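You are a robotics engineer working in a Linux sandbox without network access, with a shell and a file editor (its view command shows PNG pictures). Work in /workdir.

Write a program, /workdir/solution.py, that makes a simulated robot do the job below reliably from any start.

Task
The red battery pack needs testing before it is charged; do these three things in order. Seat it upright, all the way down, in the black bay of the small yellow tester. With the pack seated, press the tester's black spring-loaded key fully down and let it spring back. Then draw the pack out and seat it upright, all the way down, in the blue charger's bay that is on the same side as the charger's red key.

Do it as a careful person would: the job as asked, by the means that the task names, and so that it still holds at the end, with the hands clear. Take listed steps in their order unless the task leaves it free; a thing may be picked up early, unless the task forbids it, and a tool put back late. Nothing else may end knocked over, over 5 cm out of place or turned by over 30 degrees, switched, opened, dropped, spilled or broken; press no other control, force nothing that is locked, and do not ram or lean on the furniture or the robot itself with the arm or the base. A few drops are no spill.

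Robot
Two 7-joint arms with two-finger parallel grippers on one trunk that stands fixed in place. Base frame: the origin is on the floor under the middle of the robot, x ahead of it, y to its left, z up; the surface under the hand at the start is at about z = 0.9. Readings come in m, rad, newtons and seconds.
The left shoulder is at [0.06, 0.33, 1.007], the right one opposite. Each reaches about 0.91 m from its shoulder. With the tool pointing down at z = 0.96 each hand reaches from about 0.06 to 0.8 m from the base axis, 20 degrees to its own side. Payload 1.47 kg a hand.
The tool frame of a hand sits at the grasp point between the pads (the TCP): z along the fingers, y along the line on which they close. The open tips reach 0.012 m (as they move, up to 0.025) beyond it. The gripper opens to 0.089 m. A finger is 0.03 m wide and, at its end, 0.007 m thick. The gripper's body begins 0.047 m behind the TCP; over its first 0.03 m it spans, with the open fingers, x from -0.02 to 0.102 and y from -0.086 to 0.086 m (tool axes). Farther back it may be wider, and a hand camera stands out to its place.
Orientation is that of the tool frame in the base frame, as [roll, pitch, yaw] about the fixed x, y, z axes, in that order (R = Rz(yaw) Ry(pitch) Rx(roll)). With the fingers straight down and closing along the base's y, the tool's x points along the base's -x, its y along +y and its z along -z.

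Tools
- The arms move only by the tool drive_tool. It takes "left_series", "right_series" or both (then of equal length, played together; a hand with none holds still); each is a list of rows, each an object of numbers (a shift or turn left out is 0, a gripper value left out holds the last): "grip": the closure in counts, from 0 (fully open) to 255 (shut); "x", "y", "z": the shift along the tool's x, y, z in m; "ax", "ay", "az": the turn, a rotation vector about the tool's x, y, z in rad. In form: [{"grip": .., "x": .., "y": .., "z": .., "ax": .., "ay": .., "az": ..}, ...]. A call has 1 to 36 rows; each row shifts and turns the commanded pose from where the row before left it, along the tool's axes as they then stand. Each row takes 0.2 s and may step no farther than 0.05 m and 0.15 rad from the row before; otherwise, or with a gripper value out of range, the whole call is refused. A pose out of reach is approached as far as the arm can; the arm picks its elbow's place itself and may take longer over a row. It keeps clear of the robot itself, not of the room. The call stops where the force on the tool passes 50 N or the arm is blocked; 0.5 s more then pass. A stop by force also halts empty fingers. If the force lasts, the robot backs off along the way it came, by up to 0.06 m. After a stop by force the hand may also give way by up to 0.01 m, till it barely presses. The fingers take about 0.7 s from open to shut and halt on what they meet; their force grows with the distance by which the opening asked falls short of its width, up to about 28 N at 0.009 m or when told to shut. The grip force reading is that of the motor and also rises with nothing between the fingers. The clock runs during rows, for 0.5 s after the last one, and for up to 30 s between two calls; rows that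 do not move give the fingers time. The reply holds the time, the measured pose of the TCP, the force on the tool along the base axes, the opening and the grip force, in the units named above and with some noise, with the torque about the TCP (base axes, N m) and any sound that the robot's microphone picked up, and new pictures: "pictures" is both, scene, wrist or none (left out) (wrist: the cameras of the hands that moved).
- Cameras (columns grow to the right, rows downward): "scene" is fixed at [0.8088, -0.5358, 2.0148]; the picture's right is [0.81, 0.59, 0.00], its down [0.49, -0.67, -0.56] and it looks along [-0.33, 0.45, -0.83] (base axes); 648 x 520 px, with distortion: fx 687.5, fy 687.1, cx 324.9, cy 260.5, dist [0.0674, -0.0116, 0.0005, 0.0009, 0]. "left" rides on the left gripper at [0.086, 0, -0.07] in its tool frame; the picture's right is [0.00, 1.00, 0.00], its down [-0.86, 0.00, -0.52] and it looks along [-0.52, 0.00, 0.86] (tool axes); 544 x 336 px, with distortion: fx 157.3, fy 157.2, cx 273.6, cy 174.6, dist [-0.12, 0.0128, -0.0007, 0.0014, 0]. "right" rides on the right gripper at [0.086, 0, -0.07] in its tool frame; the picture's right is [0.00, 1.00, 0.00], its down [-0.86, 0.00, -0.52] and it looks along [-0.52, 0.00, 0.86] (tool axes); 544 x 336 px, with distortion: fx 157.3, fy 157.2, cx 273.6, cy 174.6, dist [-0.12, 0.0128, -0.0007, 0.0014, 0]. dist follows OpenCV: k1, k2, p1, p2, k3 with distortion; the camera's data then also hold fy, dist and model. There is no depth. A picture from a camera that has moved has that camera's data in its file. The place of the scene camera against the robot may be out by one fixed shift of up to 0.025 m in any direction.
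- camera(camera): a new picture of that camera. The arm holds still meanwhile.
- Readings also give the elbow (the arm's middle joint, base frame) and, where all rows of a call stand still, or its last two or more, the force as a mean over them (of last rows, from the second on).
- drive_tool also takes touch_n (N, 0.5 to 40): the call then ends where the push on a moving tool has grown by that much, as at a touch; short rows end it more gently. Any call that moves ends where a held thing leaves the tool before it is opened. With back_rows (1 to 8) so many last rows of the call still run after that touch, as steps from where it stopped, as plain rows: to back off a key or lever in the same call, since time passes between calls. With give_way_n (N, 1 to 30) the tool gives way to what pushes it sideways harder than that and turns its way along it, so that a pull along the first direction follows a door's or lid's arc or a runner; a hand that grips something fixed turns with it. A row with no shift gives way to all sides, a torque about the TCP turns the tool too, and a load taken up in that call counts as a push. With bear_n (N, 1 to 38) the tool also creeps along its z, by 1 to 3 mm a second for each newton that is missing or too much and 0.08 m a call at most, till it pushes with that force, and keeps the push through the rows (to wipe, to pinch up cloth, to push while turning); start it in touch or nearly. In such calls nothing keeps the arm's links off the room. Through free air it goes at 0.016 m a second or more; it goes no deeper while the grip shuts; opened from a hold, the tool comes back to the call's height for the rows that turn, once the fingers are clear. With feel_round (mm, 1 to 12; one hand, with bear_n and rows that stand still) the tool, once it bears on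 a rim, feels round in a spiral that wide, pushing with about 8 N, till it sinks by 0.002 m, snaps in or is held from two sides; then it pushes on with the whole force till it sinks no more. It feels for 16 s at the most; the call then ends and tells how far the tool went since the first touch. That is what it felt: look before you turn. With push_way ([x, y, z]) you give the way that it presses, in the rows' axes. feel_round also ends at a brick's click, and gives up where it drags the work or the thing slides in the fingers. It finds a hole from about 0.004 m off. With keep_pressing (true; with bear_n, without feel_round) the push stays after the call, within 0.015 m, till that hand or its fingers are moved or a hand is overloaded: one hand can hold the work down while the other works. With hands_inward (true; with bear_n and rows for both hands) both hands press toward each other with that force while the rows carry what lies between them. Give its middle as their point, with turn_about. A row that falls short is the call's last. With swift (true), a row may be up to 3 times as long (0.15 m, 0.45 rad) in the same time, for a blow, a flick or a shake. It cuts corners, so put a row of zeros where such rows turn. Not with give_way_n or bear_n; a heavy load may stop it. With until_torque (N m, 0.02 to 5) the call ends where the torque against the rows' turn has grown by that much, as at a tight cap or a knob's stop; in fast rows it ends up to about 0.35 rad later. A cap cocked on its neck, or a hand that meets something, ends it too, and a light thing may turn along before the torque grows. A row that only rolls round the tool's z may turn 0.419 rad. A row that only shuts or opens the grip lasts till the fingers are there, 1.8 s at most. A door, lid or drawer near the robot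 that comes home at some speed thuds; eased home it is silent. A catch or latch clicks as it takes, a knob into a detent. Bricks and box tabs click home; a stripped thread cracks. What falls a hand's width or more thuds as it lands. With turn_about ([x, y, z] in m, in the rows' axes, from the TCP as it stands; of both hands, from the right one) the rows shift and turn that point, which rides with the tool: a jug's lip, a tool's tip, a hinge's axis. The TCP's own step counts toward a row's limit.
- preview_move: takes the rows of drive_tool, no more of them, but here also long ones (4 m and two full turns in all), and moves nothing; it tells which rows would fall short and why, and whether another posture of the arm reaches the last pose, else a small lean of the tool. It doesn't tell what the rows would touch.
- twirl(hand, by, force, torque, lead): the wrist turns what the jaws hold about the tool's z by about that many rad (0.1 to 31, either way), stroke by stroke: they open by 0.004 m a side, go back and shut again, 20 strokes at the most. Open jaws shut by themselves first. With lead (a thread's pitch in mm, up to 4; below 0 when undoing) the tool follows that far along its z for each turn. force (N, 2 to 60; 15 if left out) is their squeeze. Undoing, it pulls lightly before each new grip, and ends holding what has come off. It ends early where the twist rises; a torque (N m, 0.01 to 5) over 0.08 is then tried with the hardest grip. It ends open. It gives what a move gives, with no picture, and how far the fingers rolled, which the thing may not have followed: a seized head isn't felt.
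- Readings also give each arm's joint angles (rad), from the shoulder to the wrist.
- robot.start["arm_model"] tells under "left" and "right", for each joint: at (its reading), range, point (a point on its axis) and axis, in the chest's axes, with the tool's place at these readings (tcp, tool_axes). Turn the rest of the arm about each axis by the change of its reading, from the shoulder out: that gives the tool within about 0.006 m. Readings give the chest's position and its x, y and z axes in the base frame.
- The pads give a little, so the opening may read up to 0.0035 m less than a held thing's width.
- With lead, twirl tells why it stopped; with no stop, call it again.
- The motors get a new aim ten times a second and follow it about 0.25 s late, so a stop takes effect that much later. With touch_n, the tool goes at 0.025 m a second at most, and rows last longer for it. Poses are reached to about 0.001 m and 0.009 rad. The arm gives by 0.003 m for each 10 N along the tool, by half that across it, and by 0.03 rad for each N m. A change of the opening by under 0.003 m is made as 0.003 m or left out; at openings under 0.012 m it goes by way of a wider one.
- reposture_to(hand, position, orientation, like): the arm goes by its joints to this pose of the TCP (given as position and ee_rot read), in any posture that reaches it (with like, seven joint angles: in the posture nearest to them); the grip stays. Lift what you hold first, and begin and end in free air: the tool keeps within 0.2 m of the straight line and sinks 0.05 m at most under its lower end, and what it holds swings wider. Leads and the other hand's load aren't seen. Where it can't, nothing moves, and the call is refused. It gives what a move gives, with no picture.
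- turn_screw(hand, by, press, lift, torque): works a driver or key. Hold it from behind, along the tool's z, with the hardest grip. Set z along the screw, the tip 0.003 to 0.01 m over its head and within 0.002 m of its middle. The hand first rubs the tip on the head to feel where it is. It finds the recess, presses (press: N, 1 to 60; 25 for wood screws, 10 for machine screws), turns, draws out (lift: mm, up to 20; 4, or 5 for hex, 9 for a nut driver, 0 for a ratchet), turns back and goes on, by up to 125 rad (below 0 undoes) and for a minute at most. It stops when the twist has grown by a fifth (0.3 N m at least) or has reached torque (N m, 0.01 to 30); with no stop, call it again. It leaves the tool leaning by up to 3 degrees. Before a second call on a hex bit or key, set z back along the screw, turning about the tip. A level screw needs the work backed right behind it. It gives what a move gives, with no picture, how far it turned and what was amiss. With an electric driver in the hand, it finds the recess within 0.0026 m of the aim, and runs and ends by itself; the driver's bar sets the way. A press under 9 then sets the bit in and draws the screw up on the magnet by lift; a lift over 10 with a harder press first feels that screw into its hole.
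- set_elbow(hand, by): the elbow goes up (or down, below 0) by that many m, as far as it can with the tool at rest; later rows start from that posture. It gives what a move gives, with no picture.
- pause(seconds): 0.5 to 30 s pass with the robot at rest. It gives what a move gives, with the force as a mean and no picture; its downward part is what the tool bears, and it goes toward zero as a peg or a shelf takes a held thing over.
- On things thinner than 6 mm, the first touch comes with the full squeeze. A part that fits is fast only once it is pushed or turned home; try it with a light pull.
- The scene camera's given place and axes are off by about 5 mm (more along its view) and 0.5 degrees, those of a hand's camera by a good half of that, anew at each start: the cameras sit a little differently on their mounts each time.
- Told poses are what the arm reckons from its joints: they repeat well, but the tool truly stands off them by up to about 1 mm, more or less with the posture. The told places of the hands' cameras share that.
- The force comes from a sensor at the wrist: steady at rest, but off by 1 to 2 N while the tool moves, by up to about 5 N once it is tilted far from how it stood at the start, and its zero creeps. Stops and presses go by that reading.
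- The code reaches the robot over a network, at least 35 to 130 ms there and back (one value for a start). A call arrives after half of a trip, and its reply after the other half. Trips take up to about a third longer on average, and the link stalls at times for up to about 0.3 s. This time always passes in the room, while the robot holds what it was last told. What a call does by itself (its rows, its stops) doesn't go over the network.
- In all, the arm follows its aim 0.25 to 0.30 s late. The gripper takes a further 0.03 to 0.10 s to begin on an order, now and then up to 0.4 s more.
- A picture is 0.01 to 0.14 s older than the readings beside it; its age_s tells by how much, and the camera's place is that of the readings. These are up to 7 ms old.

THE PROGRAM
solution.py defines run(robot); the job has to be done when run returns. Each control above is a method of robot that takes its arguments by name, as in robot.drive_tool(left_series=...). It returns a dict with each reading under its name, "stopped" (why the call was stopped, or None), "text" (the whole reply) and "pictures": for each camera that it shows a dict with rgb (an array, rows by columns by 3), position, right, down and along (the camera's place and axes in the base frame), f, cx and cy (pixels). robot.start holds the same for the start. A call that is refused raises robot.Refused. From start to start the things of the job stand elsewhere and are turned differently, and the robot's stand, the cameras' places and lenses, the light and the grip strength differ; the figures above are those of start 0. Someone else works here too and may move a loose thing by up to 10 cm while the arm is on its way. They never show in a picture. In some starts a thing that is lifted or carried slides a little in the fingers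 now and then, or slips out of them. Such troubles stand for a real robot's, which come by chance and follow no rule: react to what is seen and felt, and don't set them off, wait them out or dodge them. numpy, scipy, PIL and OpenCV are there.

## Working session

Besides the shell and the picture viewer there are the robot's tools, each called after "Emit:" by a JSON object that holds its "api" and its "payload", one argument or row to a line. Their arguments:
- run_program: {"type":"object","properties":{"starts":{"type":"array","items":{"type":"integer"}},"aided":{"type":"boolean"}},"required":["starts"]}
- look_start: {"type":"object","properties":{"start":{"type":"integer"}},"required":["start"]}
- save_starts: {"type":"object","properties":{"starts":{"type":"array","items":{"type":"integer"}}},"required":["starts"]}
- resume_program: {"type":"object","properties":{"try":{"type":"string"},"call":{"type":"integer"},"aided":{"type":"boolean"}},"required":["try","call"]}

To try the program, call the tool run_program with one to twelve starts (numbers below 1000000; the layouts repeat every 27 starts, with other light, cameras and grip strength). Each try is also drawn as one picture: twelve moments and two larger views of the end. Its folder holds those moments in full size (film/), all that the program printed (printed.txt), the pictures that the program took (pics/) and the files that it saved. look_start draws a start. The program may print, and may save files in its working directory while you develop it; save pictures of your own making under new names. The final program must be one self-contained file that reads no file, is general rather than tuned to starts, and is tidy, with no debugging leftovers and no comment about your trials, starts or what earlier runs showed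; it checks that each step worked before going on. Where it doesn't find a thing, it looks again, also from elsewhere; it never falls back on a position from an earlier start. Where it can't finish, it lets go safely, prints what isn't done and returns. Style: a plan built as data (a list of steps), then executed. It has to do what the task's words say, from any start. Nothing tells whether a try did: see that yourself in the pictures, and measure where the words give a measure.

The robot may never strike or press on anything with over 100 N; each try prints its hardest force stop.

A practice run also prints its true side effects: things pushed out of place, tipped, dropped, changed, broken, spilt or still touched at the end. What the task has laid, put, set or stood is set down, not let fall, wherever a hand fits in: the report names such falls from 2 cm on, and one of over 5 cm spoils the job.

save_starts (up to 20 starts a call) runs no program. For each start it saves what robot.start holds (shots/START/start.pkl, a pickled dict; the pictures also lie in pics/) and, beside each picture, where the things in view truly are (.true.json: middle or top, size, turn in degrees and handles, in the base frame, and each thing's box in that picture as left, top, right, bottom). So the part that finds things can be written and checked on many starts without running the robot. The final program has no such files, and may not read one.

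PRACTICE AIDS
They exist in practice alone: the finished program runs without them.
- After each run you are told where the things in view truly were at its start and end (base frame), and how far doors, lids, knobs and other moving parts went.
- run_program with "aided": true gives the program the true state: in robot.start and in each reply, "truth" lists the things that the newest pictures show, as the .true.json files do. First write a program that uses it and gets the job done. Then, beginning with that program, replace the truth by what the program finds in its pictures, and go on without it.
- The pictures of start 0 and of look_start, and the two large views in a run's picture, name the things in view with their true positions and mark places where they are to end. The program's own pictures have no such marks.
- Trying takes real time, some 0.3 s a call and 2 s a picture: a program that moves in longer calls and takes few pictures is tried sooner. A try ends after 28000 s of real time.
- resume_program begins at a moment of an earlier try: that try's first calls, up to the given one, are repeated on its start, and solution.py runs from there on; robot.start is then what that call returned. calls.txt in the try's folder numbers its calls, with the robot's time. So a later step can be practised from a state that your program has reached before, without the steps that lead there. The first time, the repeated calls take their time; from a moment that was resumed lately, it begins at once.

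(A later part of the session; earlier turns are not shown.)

View /workdir/dev/t.png

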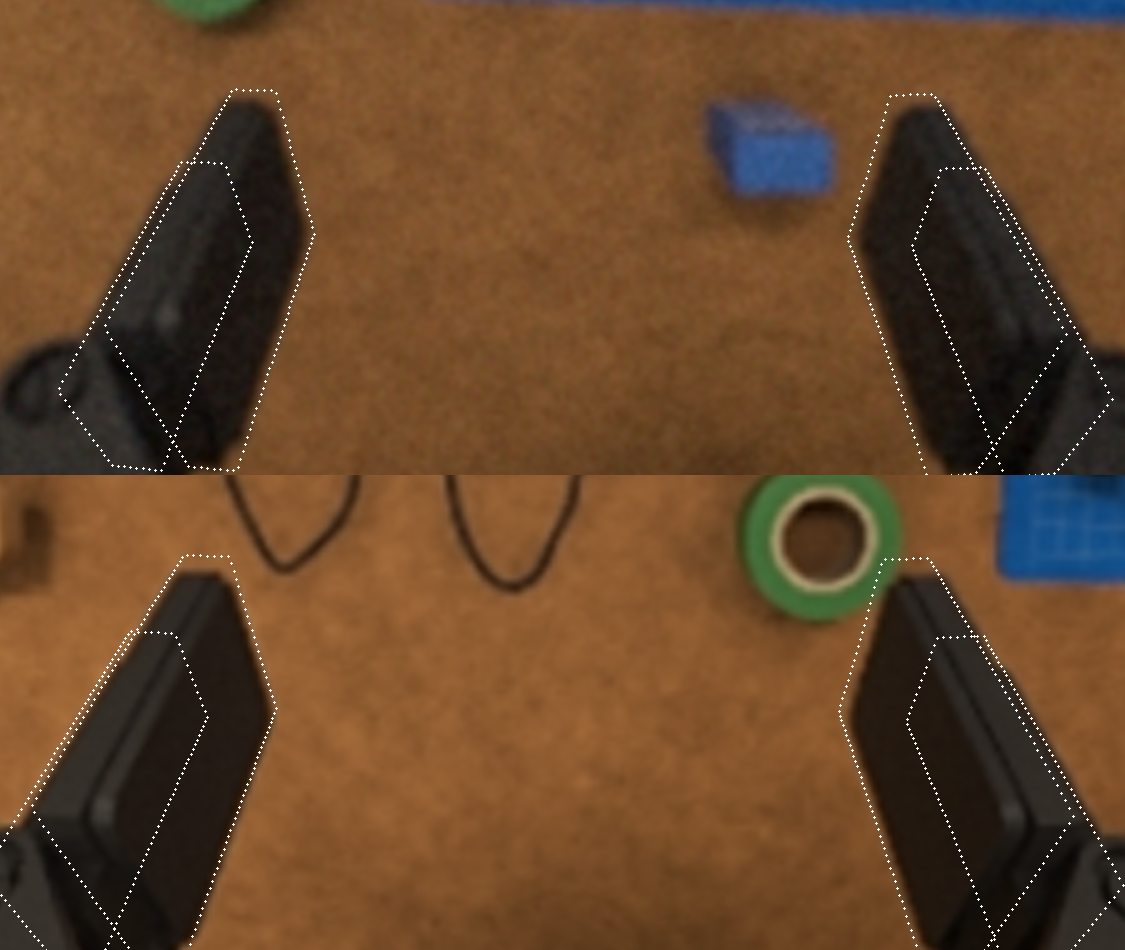

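```bash
cd /workdir && ls -la . src dev && cat src/00_head.py src/10_geometry.py src/20_things.py
```

```text
.:
total 48
drwxr-xr-x  8 agent agent 4096 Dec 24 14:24 .
drwxr-xr-x 22 root  root  4096 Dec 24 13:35 ..
drwxr-xr-x  2 agent agent 4096 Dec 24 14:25 dev
drwxr-xr-x  2 agent agent 4096 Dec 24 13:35 pics
drwxr-xr-x 20 agent agent 4096 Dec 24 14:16 runs
drwxr-xr-x 41 agent agent 4096 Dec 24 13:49 shots
-rw-r--r--  1 agent agent 9170 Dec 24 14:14 solution.py
drwxr-xr-x  2 agent agent 4096 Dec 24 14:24 src
drwxr-xr-x  3 agent agent 4096 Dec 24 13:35 start0

dev:
total 7648
drwxr-xr-x 2 agent agent    4096 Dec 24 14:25 .
drwxr-xr-x 8 agent agent    4096 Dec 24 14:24 ..
-rw-r--r-- 1 agent agent    9170 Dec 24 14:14 aided1.py
-rw-r--r-- 1 agent agent    2111 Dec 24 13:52 base.py
-rw-r--r-- 1 agent agent    1282 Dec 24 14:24 cal1.py
-rw-r--r-- 1 agent agent    3546 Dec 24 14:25 cal2.py
-rw-r--r-- 1 agent agent     762 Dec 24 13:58 camlib.py
-rw-r--r-- 1 agent agent    2267 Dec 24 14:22 colors.py
-rw-r--r-- 1 agent agent     650 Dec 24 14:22 data.py
-rw-r--r-- 1 agent agent    1006 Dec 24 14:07 dump.py
-rw-r--r-- 1 agent agent     784 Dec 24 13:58 grip.py
-rw-r--r-- 1 agent agent    1764 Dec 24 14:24 lib.py
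-rw-r--r-- 1 agent agent 3181847 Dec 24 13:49 m1.png
-rw-r--r-- 1 agent agent 3054247 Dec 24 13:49 m2.png
-rw-r--r-- 1 agent agent     418 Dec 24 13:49 mont.py
-rw-r--r-- 1 agent agent    2036 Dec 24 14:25 mounts.pkl
-rw-r--r-- 1 agent agent    1476 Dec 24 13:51 reach.py
-rw-r--r-- 1 agent agent  844591 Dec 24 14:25 t.png
-rw-r--r-- 1 agent agent  669653 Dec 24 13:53 t2.png
-rw-r--r-- 1 agent agent     705 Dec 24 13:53 tile.py

src:
total 32
drwxr-xr-x 2 agent agent 4096 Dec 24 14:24 .
drwxr-xr-x 8 agent agent 4096 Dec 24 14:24 ..
-rw-r--r-- 1 agent agent  182 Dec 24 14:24 00_head.py
-rw-r--r-- 1 agent agent 3711 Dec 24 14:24 10_geometry.py
-rw-r--r-- 1 agent agent 1706 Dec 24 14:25 20_things.py
-rw-r--r-- 1 agent agent 8245 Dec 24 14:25 30_pictures.py
"""Test the red battery pack in the yellow tester, then seat it in the blue charger."""

import itertools

import cv2
import numpy as np
from scipy.spatial.transform import Rotation
# ---------------------------------------------------------------- geometry

MM = 0.001
DEG = np.pi / 180
UP = np.array([0.0, 0.0, 1.0])


def unit(vector):
    return vector / np.maximum(np.linalg.norm(vector, axis=-1, keepdims=True), 1e-12)


def turn(rotvec):
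    return Rotation.from_rotvec(np.array(rotvec, float)).as_matrix()


def frame(position=(0, 0, 0), axes=None):
    """A pose as a 4 x 4 matrix."""
    pose = np.eye(4)
    pose[:3, 3] = position
    if axes is not None:
        pose[:3, :3] = axes
    return pose


def inverse(pose):
    return frame(-pose[:3, :3].T @ pose[:3, 3], pose[:3, :3].T)


def apply(pose, points):
    return np.asarray(points) @ pose[:3, :3].T + pose[:3, 3]


def shifted(pose, shift):
    return frame(pose[:3, 3] + shift, pose[:3, :3])


def raised(pose, height):
    return shifted(pose, height * UP)


def nudged(pose, step):
    """The pose after a shift and a turn (six numbers) in its own axes."""
    return pose @ frame(step[:3], turn(step[3:]))


def step_between(first, second):
    change = inverse(first) @ second
    return np.r_[change[:3, 3], Rotation.from_matrix(change[:3, :3]).as_rotvec()]


def distance(first, second):
    return float(np.linalg.norm(first[:3, 3] - second[:3, 3]))


def angle(first, second):
    return float(np.linalg.norm(step_between(first, second)[3:]))


def standing(position, heading):
    return frame(position, turn(heading * UP))


def heading_of(pose):
    return float(np.arctan2(-pose[0, 1], pose[1, 1]))


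def lean_of(pose):
    return float(np.arccos(np.clip(pose[2, 2], -1, 1)))


def tool_axes(heading, tilt):
    """Fingers tilted from straight down toward the heading, with the camera on the upper side."""
    return turn(heading * UP) @ turn([0, -tilt, 0]) @ np.diag([1.0, -1.0, -1.0])


class Block:
    """A box with rounded upright edges and bevelled ends; its measures are given in mm."""

    def __init__(self, centre, size, colour=None, corner=0.0, bevel=0.0):
        self.centre = np.array(centre, float) * MM
        self.half = np.array(size, float) * MM / 2
        self.colour = colour
        corner, bevel = corner * MM, bevel * MM
        arc = np.linspace(0, np.pi / 2, 5 if corner else 1)
        octant = [(self.half[0] - corner + (corner - bevel * (1 - np.cos(b))) * np.cos(a),
                   self.half[1] - corner + (corner - bevel * (1 - np.cos(b))) * np.sin(a),
                   self.half[2] - bevel * (1 - np.sin(b)))
                  for a in arc for b in np.linspace(0, np.pi / 2, 3 if bevel else 1)]
        signs = np.array(list(itertools.product((-1, 1), repeat=3)))
        self.vertices = self.centre + (signs[:, None] * np.array(octant)).reshape(-1, 3)

    def gap(self, points):
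        """How far the points lie outside (below zero: inside)."""
        over = np.abs(points - self.centre) - self.half
        return np.linalg.norm(np.maximum(over, 0), axis=-1) + np.minimum(over.max(axis=-1), 0)

    def hides(self, eye, points, margin):
        """Whether the block, grown by the margin, stands between the eye and each point."""
        way = points - eye
        way = np.where(np.abs(way) < 1e-9, 1e-9, way)
        low = (self.centre - self.half - margin - eye) / way
        high = (self.centre + self.half + margin - eye) / way
        enter, leave = np.minimum(low, high).max(axis=-1), np.maximum(low, high).min(axis=-1)
        return (enter < leave) & (enter < 1) & (leave > 0)

    def surface(self, spacing):
        ticks = [np.linspace(-h, h, int(np.ceil(2 * h / spacing)) + 1) for h in self.half]
        grid = np.stack(np.meshgrid(*ticks), axis=-1).reshape(-1, 3)
        return self.centre + grid[np.isclose(np.abs(grid), self.half).any(axis=1)]
# ---------------------------------------------------------------- the things and the hand
# A thing is a list of blocks. The devices have their origin on the bench under their middle, x from
# their front to their back and z up. The pack has its origin at its middle, its plus pole toward +y.

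BENCH_Z = 0.9
PACK = [Block((0, 0, 0), (20, 34, 64), "red", 1.5, 1.5)]
PACK_HALF = PACK[0].half
BAY_DEPTH = 21 * MM


def bay_block(x, y, foot):
    return Block((x, y, foot + 12.5), (29, 43, 25), "dark", 4.0, 1.0)


TESTER = [Block((0, 0, 16.5), (70, 76, 33)),
          Block((0, 0, 33), (70, 76, 0), "yellow"),
          bay_block(14, 12, 33),
          Block((-18, -22, 35), (11, 11, 4), "dark", 5.5, 1.0)]
CHARGER = [Block((0, 0, 21.5), (80, 108, 43)),
           Block((0, 0, 43), (80, 108, 0), "blue"),
           bay_block(8, -26, 43),
           bay_block(8, 26, 43)]

CAMERA_IN_TOOL = np.array([86, 0, -70]) * MM


def hand_blocks(opening):
    """The hand in its tool frame, with the fingers this far apart."""
    half = opening / MM / 2
    back = 13 * max(0.0, (half - 12) / 32.5) ** 2
    knuckle = 52 + 0.77 * half
    blocks = [Block((0, 0, -63), (50, 104, 34)), Block((0, 0, -170), (78, 104, 180)),
              Block((-44, 0, -100), (26, 36, 42)), Block((91, 0, -82), (34, 30, 34))]
    for side in (-1, 1):
        blocks += [Block((0, side * (half + 3.3), 5 - back), (31, 6.6, 40)),
                   Block((0, side * (half + 9.8), -1 - back), (17, 6.6, 36)),
                   Block((0, side * (half * 0.85 + 13), -32 - back / 2), (27, 24, 34 - back)),
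                   Block((0, side * (half + 20 + knuckle) / 2, -50 - back), (13, knuckle - half - 20, 42 + back))]
    return blocks
```

```bash
cd /workdir && cat src/30_pictures.py dev/lib.py dev/data.py
```

```text
# ---------------------------------------------------------------- pictures

BENCH_HUE = np.array([0.37, -0.50])


def ramp(value, zero, one):
    return np.clip((value - zero) / (one - zero), 0, 1)


def colour_maps(rgb):
    """How much each pixel looks like each colour, with the bench's brown as the reference."""
    soft = cv2.GaussianBlur(rgb, (0, 0), 0.6) + 8
    hue = np.log(soft[..., [0, 2]] / soft[..., 1:2])
    cast, level = np.zeros(2), 100.0
    for reach in (0.2, 0.08):
        brown = (np.linalg.norm(hue - BENCH_HUE - cast, axis=-1) < reach) & (soft[..., 1] > 45)
        if brown.mean() > 0.03:
            cast, level = np.median(hue[brown], axis=0) - BENCH_HUE, np.median(soft[brown][:, 1])
    red, blue = np.moveaxis(hue - cast, -1, 0)
    light = soft.max(axis=-1) / level
    maps = {
        "red": ramp(red, 0.45, 0.65) * ramp(red + blue, 0.0, 0.25) * ramp(red + blue, 1.1, 0.8),
        "yellow": ramp(red + blue, -0.2, -0.4) * ramp(red, 0.0, 0.12),
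        "blue": ramp(blue - red, 0.0, 0.16) * ramp(red, -0.55, -0.35),
        "dark": ramp(light, 1.2, 0.8) * ramp(blue - red, 0.25, 0.05) * ramp(blue - red, -0.7, -0.45),
        "bench": ramp(np.abs(red + blue + 0.13), 0.2, 0.1) * ramp(blue - red, -0.55, -0.7) * ramp(light, 0.4, 0.6),
        "mat": ramp(red, -0.55, -0.7),
    }
    return {name: image.astype(np.float32) for name, image in maps.items()}


def sample(image, pixels):
    """The image's values at these (column, row) places; zero outside it."""
    flat = np.nan_to_num(pixels.reshape(-1, 2), nan=-9.0).clip(-9, 9999).astype(np.float32)
    values = [cv2.remap(image, part[None, :, 0], part[None, :, 1], cv2.INTER_LINEAR)[0]
              for part in np.array_split(flat, len(flat) // 30000 + 1)]
    return np.concatenate(values).reshape(pixels.shape[:-1] + image.shape[2:])


class Camera:
    """Holds what is known of how a camera sits off its told place."""

    def __init__(self, name):
        self.name = name
        self.error = np.zeros(6)


class View:
    """One picture, with the place of its camera and of the hands at that moment."""

    def __init__(self, camera, picture, hands):
        self.camera = camera
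        self.rgb = np.asarray(picture["rgb"], np.float32)
        self.maps = colour_maps(self.rgb)
        axes = np.column_stack([picture["right"], picture["down"], picture["along"]])
        self.told = frame(picture["position"], Rotation.from_matrix(axes).as_matrix())
        self.focal = np.array([picture["f"], picture.get("fy", picture["f"])])
        self.middle = np.array([picture["cx"], picture["cy"]])
        self.lens = np.array(picture.get("dist", np.zeros(5)), float)
        self.hands = hands

    @property
    def pose(self):
        return nudged(self.told, self.camera.error)

    def pixels(self, local):
        """Where points given in the camera's axes show; NaN far outside the lens's field."""
        depth = np.maximum(local[..., 2], 1e-4)
        x, y = local[..., 0] / depth, local[..., 1] / depth
        r2 = x * x + y * y
        k1, k2, p1, p2, k3 = self.lens
        scale = np.where(r2 < 5, 1 + r2 * (k1 + r2 * (k2 + r2 * k3)), np.nan)
        bent = np.stack([x * scale + 2 * p1 * x * y + p2 * (r2 + 2 * x * x),
                         y * scale + p1 * (r2 + 2 * y * y) + 2 * p2 * x * y], axis=-1)
        return bent * self.focal + self.middle

    def project(self, points):
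        return self.pixels(apply(inverse(self.pose), points))

    def shows(self, points, others=(), border=4):
        """Whether each point is in the picture and hidden neither by a hand nor by the other blocks."""
        pixels = np.nan_to_num(self.project(points), nan=-9.0)
        seen = ((pixels > border) & (pixels < np.array(self.rgb.shape[1::-1]) - 1 - border)).all(axis=-1)
        eye = self.pose[:3, 3]
        for pose, blocks, margin in [(*hand, 2 * MM) for hand in self.hands] + [(*thing, 1 * MM) for thing in others]:
            back = inverse(pose)
            local_eye, local = apply(back, eye), apply(back, points)
            for block in blocks:
                if block.gap(local_eye) > 12 * MM:
                    seen &= ~block.hides(local_eye, local, margin)
        return seen

    def outline(self, block, pose, spacing=2.0):
        """Points round a block's silhouette: in the thing's frame, as pixels, and their outward normals."""
        to_camera = inverse(self.pose) @ pose
        local = apply(to_camera, block.vertices)
        if local[:, 2].min() < 0.02:
            return np.zeros((0, 3)), np.zeros((0, 2)), np.zeros((0, 2))
        flat = local[:, :2] / local[:, 2:] * self.focal
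        ring = cv2.convexHull(flat.astype(np.float32), returnPoints=False)[:, 0]
        ring = np.r_[ring, ring[0]]
        run = np.r_[0, np.cumsum(np.linalg.norm(np.diff(flat[ring], axis=0), axis=1))]
        at = np.linspace(0, run[-1], int(np.clip(run[-1] / spacing, 12, 160)), endpoint=False)
        points, ahead = (np.column_stack([np.interp(s, run, column) for column in block.vertices[ring].T])
                         for s in (at, at + 0.05))
        pixels = self.pixels(apply(to_camera, points))
        along = unit(self.pixels(apply(to_camera, ahead)) - pixels)
        return points, pixels, np.column_stack([along[:, 1], -along[:, 0]])

    def edges(self, thing, pose, reach, others=()):
        """The thing's silhouette edges, each looked for within `reach` pixels of where the pose puts it."""
        found = []
        expected = 0
        for block in (b for b in thing if b.colour):
            points, pixels, normals = self.outline(block, pose)
            rest = [(pose, [b for b in thing if b is not block and b.centre[2] >= block.centre[2]]), *others]
            keep = self.shows(apply(pose, points), rest, reach + 4) if len(points) else []
            if not np.any(keep):
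                continue
            expected += keep.sum()
            points, pixels, normals = points[keep], pixels[keep], normals[keep]
            offsets, sharp = self.crossings(block.colour, pixels, normals, reach)
            found.append(np.column_stack([points, pixels + offsets[:, None] * normals, normals])[sharp])
        return Edges(self, np.vstack(found) if found else np.zeros((0, 7)), expected)

    def crossings(self, colour, pixels, normals, reach):
        """How far along each normal the colour ends, to a fraction of a pixel, and whether it clearly does."""
        def profile(image, offsets):
            return sample(image, pixels[:, None] + offsets[..., None] * normals[:, None])

        ticks = np.arange(-reach - 2.5, reach + 2.6, 0.5)
        share, colours = (cv2.blur(profile(image, ticks[None]), (5, 1)) for image in (self.maps[colour], self.rgb))
        jump = np.linalg.norm(colours[:, 2:-8] - colours[:, 8:-2], axis=2)
        score = jump * share[:, 2:-8] * (1 - 0.7 * share[:, 8:-2])
        best = (score * (1 - 0.3 * np.abs(ticks[5:-5]) / reach)).argmax(axis=1)
        offsets, sharp = ticks[5:-5][best], score[np.arange(len(best)), best] > 12
        window = np.arange(-2.25, 2.3, 0.5)
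        for _ in range(2):
            colours = profile(self.rgb, offsets[:, None] + window)
            outer = colours[:, -2:].mean(axis=1)
            contrast = colours[:, :2].mean(axis=1) - outer
            strength = (contrast ** 2).sum(axis=1) + 1e-6
            inside = ((colours - outer[:, None]) * contrast[:, None]).sum(axis=2) / strength[:, None]
            offsets = offsets + np.clip(inside.clip(-0.2, 1.2).sum(axis=1) * 0.5 - 2.5, -1, 1)
        return offsets, sharp & (strength > 20 ** 2)


class Edges:
    """Silhouette points of one thing as found in one view."""

    def __init__(self, view, table, expected):
        self.view, self.expected = view, expected
        self.points, self.pixels, self.normals = table[:, :3], table[:, 3:5], table[:, 5:]

    def misses(self, pose, camera_error=None):
        """By how many pixels the thing in this pose overlaps each found edge."""
        camera = self.view.pose if camera_error is None else nudged(self.view.told, camera_error)
        pixels = self.view.pixels(apply(inverse(camera) @ pose, self.points))
        return np.nan_to_num(((pixels - self.pixels) * self.normals).sum(axis=1), nan=20.0)
import glob,sys
for _f in sorted(glob.glob('/workdir/src/*.py')): exec(compile(open(_f).read(),_f,'exec'))
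from data import *
def tool(r,h): return frame(r[h+'_position'],Rotation.from_euler('xyz',r[h+'_ee_rot']).as_matrix())
def mkview(cams,r,c):
    return View(cams[c],r['pictures'][c],[(tool(r,h),hand_blocks(r[h+'_gripper_width'])) for h in('left','right')])
def mkcams(): return {c:Camera(c) for c in('left','right','scene')}
def true_poses(k):
    def dev(t,off):
        hd=(t['yaw']+90)*DEG; p=np.array(t['top'])-turn(hd*UP)@off; p[2]=0.9; return standing(p,hd)
    t=k['red']
    return dev(k['tester bay'],[.014,.012,0]),dev(k['charger right bay'],[.008,-.026,0]),standing(t['centre'],(t['yaw']+90)*DEG)
def draw(v,items,box=None,scale=4,E=()):
    im=cv2.resize(v.rgb[:,:,::-1].astype(np.uint8),None,fx=scale,fy=scale,interpolation=cv2.INTER_CUBIC); allp=[]
    for thing,pose in items:
        for b in thing:
            pts,px,n=v.outline(b,pose,1.5)
            for q in px:
                if np.isfinite(q).all(): cv2.circle(im,tuple(((q+.5)*scale).astype(int)),1,(255,255,255),-1); allp.append(q)
    for e in E:
        for q in e.pixels: cv2.circle(im,tuple(((q+.5)*scale).astype(int)),1,(0,255,0),-1)
    if box:
        c=np.mean(allp,0) if allp else np.array([270,170]); x,y=np.clip(c-box/2,0,np.array(v.rgb.shape[1::-1])-box).astype(int)
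        im=im[y*scale:(y+box)*scale,x*scale:(x+box)*scale]
    return im
def sheet(ims,cols,path='/workdir/dev/t.png'):
    H=max(i.shape[0] for i in ims);W=max(i.shape[1] for i in ims)
    ims=[cv2.copyMakeBorder(i,0,H-i.shape[0],0,W-i.shape[1],0) for i in ims]
    while len(ims)%cols: ims.append(ims[0]*0)
    cv2.imwrite(path,np.vstack([np.hstack(ims[k:k+cols]) for k in range(0,len(ims),cols)]))
import pickle,glob,numpy as np,json
def load(run):
    """list of (tag, reply, things) with the latest truth of pack/tester/charger"""
    L=pickle.load(open(run+'/log.pkl','rb')); out=[]; known={}
    blue=None
    for tag,r in L:
        for t in r['truth']:
            if t['name']=='tester bay' and blue is None: blue=np.array(t['top'])+[-0.179,-0.232,-0.005]
        for t in r['truth']:
            n=t['name']
            if n=='battery pack': n='blue' if np.linalg.norm(np.array(t['centre'])-blue)<0.01 else 'red'
            known[n]=t
        out.append((tag,r,dict(known)))
    return out
RUNS=sorted(glob.glob('/workdir/runs/00[67]_*'))
```

```bash
cd /workdir && cat dev/aided1.py
```

```text
import numpy as np, pickle, time
from scipy.spatial.transform import Rotation as Ro
rad=np.radians; UP=np.array([0,0,1.])
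def ori(head,p):
    z=np.array([np.sin(p)*np.cos(head),np.sin(p)*np.sin(head),-np.cos(p)])
    y=np.array([np.sin(head),-np.cos(head),0])
    return np.column_stack([np.cross(y,z),y,z])
def rv(w): return Ro.from_rotvec(w).as_matrix()
def leg(a,b,way=0,step=0.035,turn=0.13):
    (p,R),(q,S)=a,b
    ax=np.cross(R[:,2],S[:,2]); s=np.linalg.norm(ax)
    swing=ax/max(s,1e-9)*np.arctan2(s,R[:,2]@S[:,2])
    M=(rv(swing)@R).T@S; tw=np.arctan2(M[1,0],M[0,0])
    if way: tw-=np.sign(tw)*2*np.pi
    n=int(max(1,np.ceil(np.linalg.norm(q-p)/step),np.ceil((abs(tw)+np.linalg.norm(swing))/turn)))
    return [(p+(q-p)*t,rv(swing*t)@R@rv([0,0,tw*t])) for t in np.arange(1,n+1)/n]
def rows(a,poses):
    out=[]
    for b in poses:
        out.append(dict(zip(['x','y','z','ax','ay','az'],map(float,np.r_[a[1].T@(b[0]-a[0]),Ro.from_matrix(a[1].T@b[1]).as_rotvec()])))); a=b
    return out
class A:
    def __init__(s,robot):
        s.r=robot; s.last=robot.start; s.log=[('start',robot.start)]; s.f=open('notes.txt','w'); s.aim={h:s.pose(h) for h in('left','right')}
    def pr(s,*a): print(*a,file=s.f,flush=True)
    def pose(s,h): return np.array(s.last[h+'_position']),Ro.from_euler('xyz',s.last[h+'_ee_rot']).as_matrix()
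    def keep(s,tag,rep): s.last={**s.last,**rep}; s.log.append((tag,{**s.last,'pictures':rep.get('pictures')})); return rep
    def plan(s,h,goals,step=0.035):
        for ways in ([0,0,0],[1,0,0],[0,1,0],[1,1,0]):
            a=s.aim[h]; out=[]; k=0; coarse=[]
            for g in goals:
                big=Ro.from_matrix(a[1].T@g[1]).magnitude()>0.9
                w=ways[k] if big else 0; k+=big
                out+=leg(a,g,w,step); coarse+=leg(a,g,w,0.3,0.8); a=g
            if any(ways[k:]): continue
            rep=s.r.preview_move(**{h+'_series':rows(s.aim[h],coarse)})
            if 'short' not in rep['text']: return out
            s.pr('   preview',h,ways,rep['text'][:260])
        return None
    def go(s,h,goals,tag='',grip=None,step=0.035,settle=2,check=True,**kw):
        if check: poses=s.plan(h,goals,step)
        else:
            poses=[];a=s.aim[h]
            for g in goals: poses+=leg(a,g,0,step); a=g
        if poses is None: raise RuntimeError('no path '+tag)
        rs=rows(s.aim[h],poses)+[{} for _ in range(settle)]
        if grip is not None: rs[0]['grip']=grip
        while rs:
            part,rs=rs[:36],rs[36:]
            rep=s.keep(tag,s.r.drive_tool(**{h+'_series':part},**({} if rs else kw)))
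            if rep['stopped']: break
        s.say(h,tag,*goals[-1]); s.aim[h]=s.pose(h) if rep['stopped'] or (np.linalg.norm(s.pose(h)[0]-goals[-1][0])>0.002 and tag!='key_more' and settle) else goals[-1]
        return rep
    def say(s,h,tag,P=None,R=None):
        rep=s.last;p,r=s.pose(h)
        e='' if P is None else f'err {np.round((p-P)*1000,1)} {np.round(np.degrees(Ro.from_matrix(r@R.T).as_rotvec()),2)}'
        t=s.pack()
        s.pr(tag,h[0],'t',rep['time'],'p',p,e,'F',rep[h+'_contact_force'],'w',rep[h+'_gripper_width'],'q7',rep[h+'_joint angles'][6],'stop',str(rep['stopped'])[:60],s.log[-1][1]['text'].count('heard') and rep['heard'],'| PACK',t['centre'],t['yaw'],t['tilt'],np.round(r.T@(np.array(t['centre'])-p)*1000,0))
    def thing(s,name):
        for tag,r in s.log[::-1]:
            t=[t for t in r['truth'] if t['name']==name]
            if t: return t[0]
    def pack(s):
        if not hasattr(s,'blue'):
            tb=np.array(s.thing('tester bay')['top']); s.blue=tb+[-0.179,-0.232,-0.005]
        for tag,r in s.log[::-1]:
            t=[t for t in r['truth'] if t['name']=='battery pack' and np.linalg.norm(np.array(t['centre'])-s.blue)>0.01]
            if t: return t[0]
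    def grip(s,h,g,tag='',**kw):
        rep=s.keep(tag,s.r.drive_tool(**{h+'_series':[{'grip':g}]},**kw)); s.say(h,tag); return rep
CAM=np.array([0.086,0,-0.07])
def G(top,R): return top-0.012*UP-0.005*R[:,2],R
def up(g,d): return g[0]+d*UP,g[1]
def eye(c,R): return np.array(c)-R@CAM,R
def run(robot):
    a=A(robot)
    try: job(a,robot)
    except RuntimeError as e: a.pr('FAIL',e); print('FAIL',e)
    finally: pickle.dump(a.log,open('log.pkl','wb'))
def job(a,robot):
    ser={}
    for h,sg in(('left',1),('right',-1)):
        mid=(np.array([0.40,sg*0.21,1.18]),ori(-sg*np.pi/2,0)); end=eye([0.52,sg*0.15,1.22],ori(0,rad(30)))
        ps=leg(a.aim[h],mid)+leg(mid,end); ser[h]=rows(a.aim[h],ps); a.aim[h]=end
    n=max(map(len,ser.values()))+2
    a.keep('survey',robot.drive_tool(**{h+'_series':r+[{}]*(n-len(r)) for h,r in ser.items()},pictures='both'))
    for h in ser: a.say(h,'survey',*a.aim[h])
    park={h:(np.array([0.30,sg*0.42,1.18]),ori(0,0)) for h,sg in(('left',1),('right',-1))}
    other={'left':'right','right':'left'}
    def use(h):
        o=other[h]
        if np.linalg.norm(a.aim[o][0]-park[o][0])>0.01:
            a.go(o,[(np.r_[min(a.aim[o][0][0],0.6),a.aim[o][0][1],1.13],a.aim[o][1]),park[o]],'park',settle=0)
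    def baypose(name):
        t=a.thing(name); return np.array(t['top']),rad(t['yaw']+90)
    def seat(h,name,p,tag):
        b,hd=baypose(name); R=ori(hd,rad(p)); g=G(b+0.064*UP,R)
        a.go(h,[(np.r_[a.aim[h][0][:2],1.065],a.aim[h][1])],tag+'_lift',check=False,pictures='wrist')
        if a.last[h+'_gripper_width']<0.02: return False
        a.go(h,[(np.r_[(g[0]-[0.06,0,0])[:2],1.065],R)],tag+'_near',pictures='both')
        if a.last[h+'_gripper_width']<0.02: return False
        b,hd=baypose(name); R=ori(hd,rad(p)); g=G(b+0.064*UP,R)
        a.go(h,[(np.r_[g[0][:2],1.065],R)],tag+'_high',check=False)
        if a.last[h+'_gripper_width']<0.02: return False
        a.go(h,[up(a.aim[h],b[2]+0.021+0.008-(a.pack()['centre'][2]-0.032))],tag+'_over',pictures='both',check=False)
        if a.last[h+'_gripper_width']<0.02: return False
        t=a.pack(); pp,RR=a.pose(h)
        d=b-np.array(t['centre']); d[0]-=0.032*rad(t['tilt']); d[2]=0
        s=a.aim[h][0]+d
        a.go(h,[(s,R)],tag+'_align',check=False)
        gap=t['centre'][2]-0.032-b[2]
        a.go(h,[(s-(gap+0.008)*UP,R)],tag+'_in',check=False,step=0.002,touch_n=3,settle=0,pictures='wrist')
        if a.last[h+'_gripper_width']<0.02: return False
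        a.keep('p',robot.pause(seconds=0.5)); a.say(h,'pause')
        if abs(a.pack()['centre'][2]-0.032-b[2])>0.002: raise RuntimeError('rim')
        a.grip(h,90,tag+'_open',pictures='wrist')
        a.go(h,[up(a.aim[h],0.05)],tag+'_up',check=False,pictures='both')
        return True
    def pick(h,p,tag,hd=None):
        for _ in range(4):
            t=a.pack(); top=np.array(t['centre'])+0.032*UP
            if t['tilt']>5: raise RuntimeError('lying')
            g=G(top,ori(rad(t['yaw']+90),rad(p)))
            a.go(h,[(np.r_[a.aim[h][0][:2],max(a.aim[h][0][2],1.04)],a.aim[h][1]),up(g,0.07)],tag+'_above',grip=90,pictures='wrist')
            if np.linalg.norm(np.array(a.pack()['centre'])-t['centre'])>0.002: a.pr('MOVED above'); continue
            a.go(h,[g],tag+'_at',check=False,step=0.02,pictures='wrist')
            if np.linalg.norm(np.array(a.pack()['centre'])-t['centre'])>0.002: a.pr('MOVED at'); continue
            a.grip(h,255,tag+'_held',pictures='both'); return
    def lost(h):
        a.pr('LOST')
        a.keep('p',robot.pause(seconds=1)); p=np.array(a.pack()['centre'])
        a.go(h,[(np.r_[a.aim[h][0][:2],1.08],a.aim[h][1]),eye([min(p[0],0.7),p[1],1.18],ori(0,rad(30)))],'lost1',grip=0,pictures='both')
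        p=np.array(a.pack()['centre'])
        for d in ([-0.07,0.06],[0,-0.07]): a.go(h,[eye([min(p[0],0.7)+d[0],p[1]+d[1],1.12],ori(0,rad(30)))],'lost2',pictures='wrist')
        raise RuntimeError('lost')
    t=a.pack(); h='left' if t['centre'][1]>-0.05 else 'right'
    use(h)
    tb,_=baypose('tester bay')
    for d in([-0.03,0.05,0.15],[0.03,-0.06,0.15]):
        a.go(h,[eye(tb+d,ori(0,rad(30)))],'tester_look',pictures='wrist')
    t=a.pack(); top=np.array(t['centre'])+0.032*UP
    hd=(rad(t['yaw']+90)+np.pi/2)%np.pi-np.pi/2
    a.go(h,[(np.r_[a.aim[h][0][:2],1.05],a.aim[h][1]),(top+0.05*UP,ori(hd,0)),(top+0.015*UP,ori(hd,0))],'label_look',pictures='wrist')
    pick(h,25,'g1')
    if not seat(h,'tester bay',25,'s1'): lost(h)
    key=np.array(a.thing('test key')['handles'][0]); _,hd=baypose('tester bay')
    R=ori(hd+rad(-15),rad(30)); K=(key-R@[-0.0135,0,0.025],R)
    a.go(h,[up(K,0.09)],'key_above',grip=255,pictures='wrist')
    a.go(h,[up(K,0.006)],'key_near',check=False,step=0.02,pictures='wrist')
    a.go(h,[up(K,-0.012)],'key_press',check=False,step=0.002,touch_n=6,settle=0); a.go(h,[up(a.aim[h],-0.008)],'key_more',check=False,step=0.002)
    a.go(h,[up(K,0.09)],'key_up',check=False,step=0.02)
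    cb,_=baypose('charger right bay')
    h2='left' if cb[1]>0 else 'right'; 
    p=25 if cb[0]<0.75 else 35 if cb[0]<0.8 else 46
    use(h2)
    for d in([-0.09,0.0,0.20],[-0.02,-0.02,0.19]):
        a.go(h2,[(np.r_[a.aim[h2][0][:2],max(1.06,a.aim[h2][0][2])],a.aim[h2][1]),eye(cb+d,ori(0,rad(p)))],'charger_look',grip=0,pictures='wrist')
    pick(h2,p,'g2')
    if not seat(h2,'charger right bay',p,'s2'): lost(h2)
    a.pr('DONE')
```

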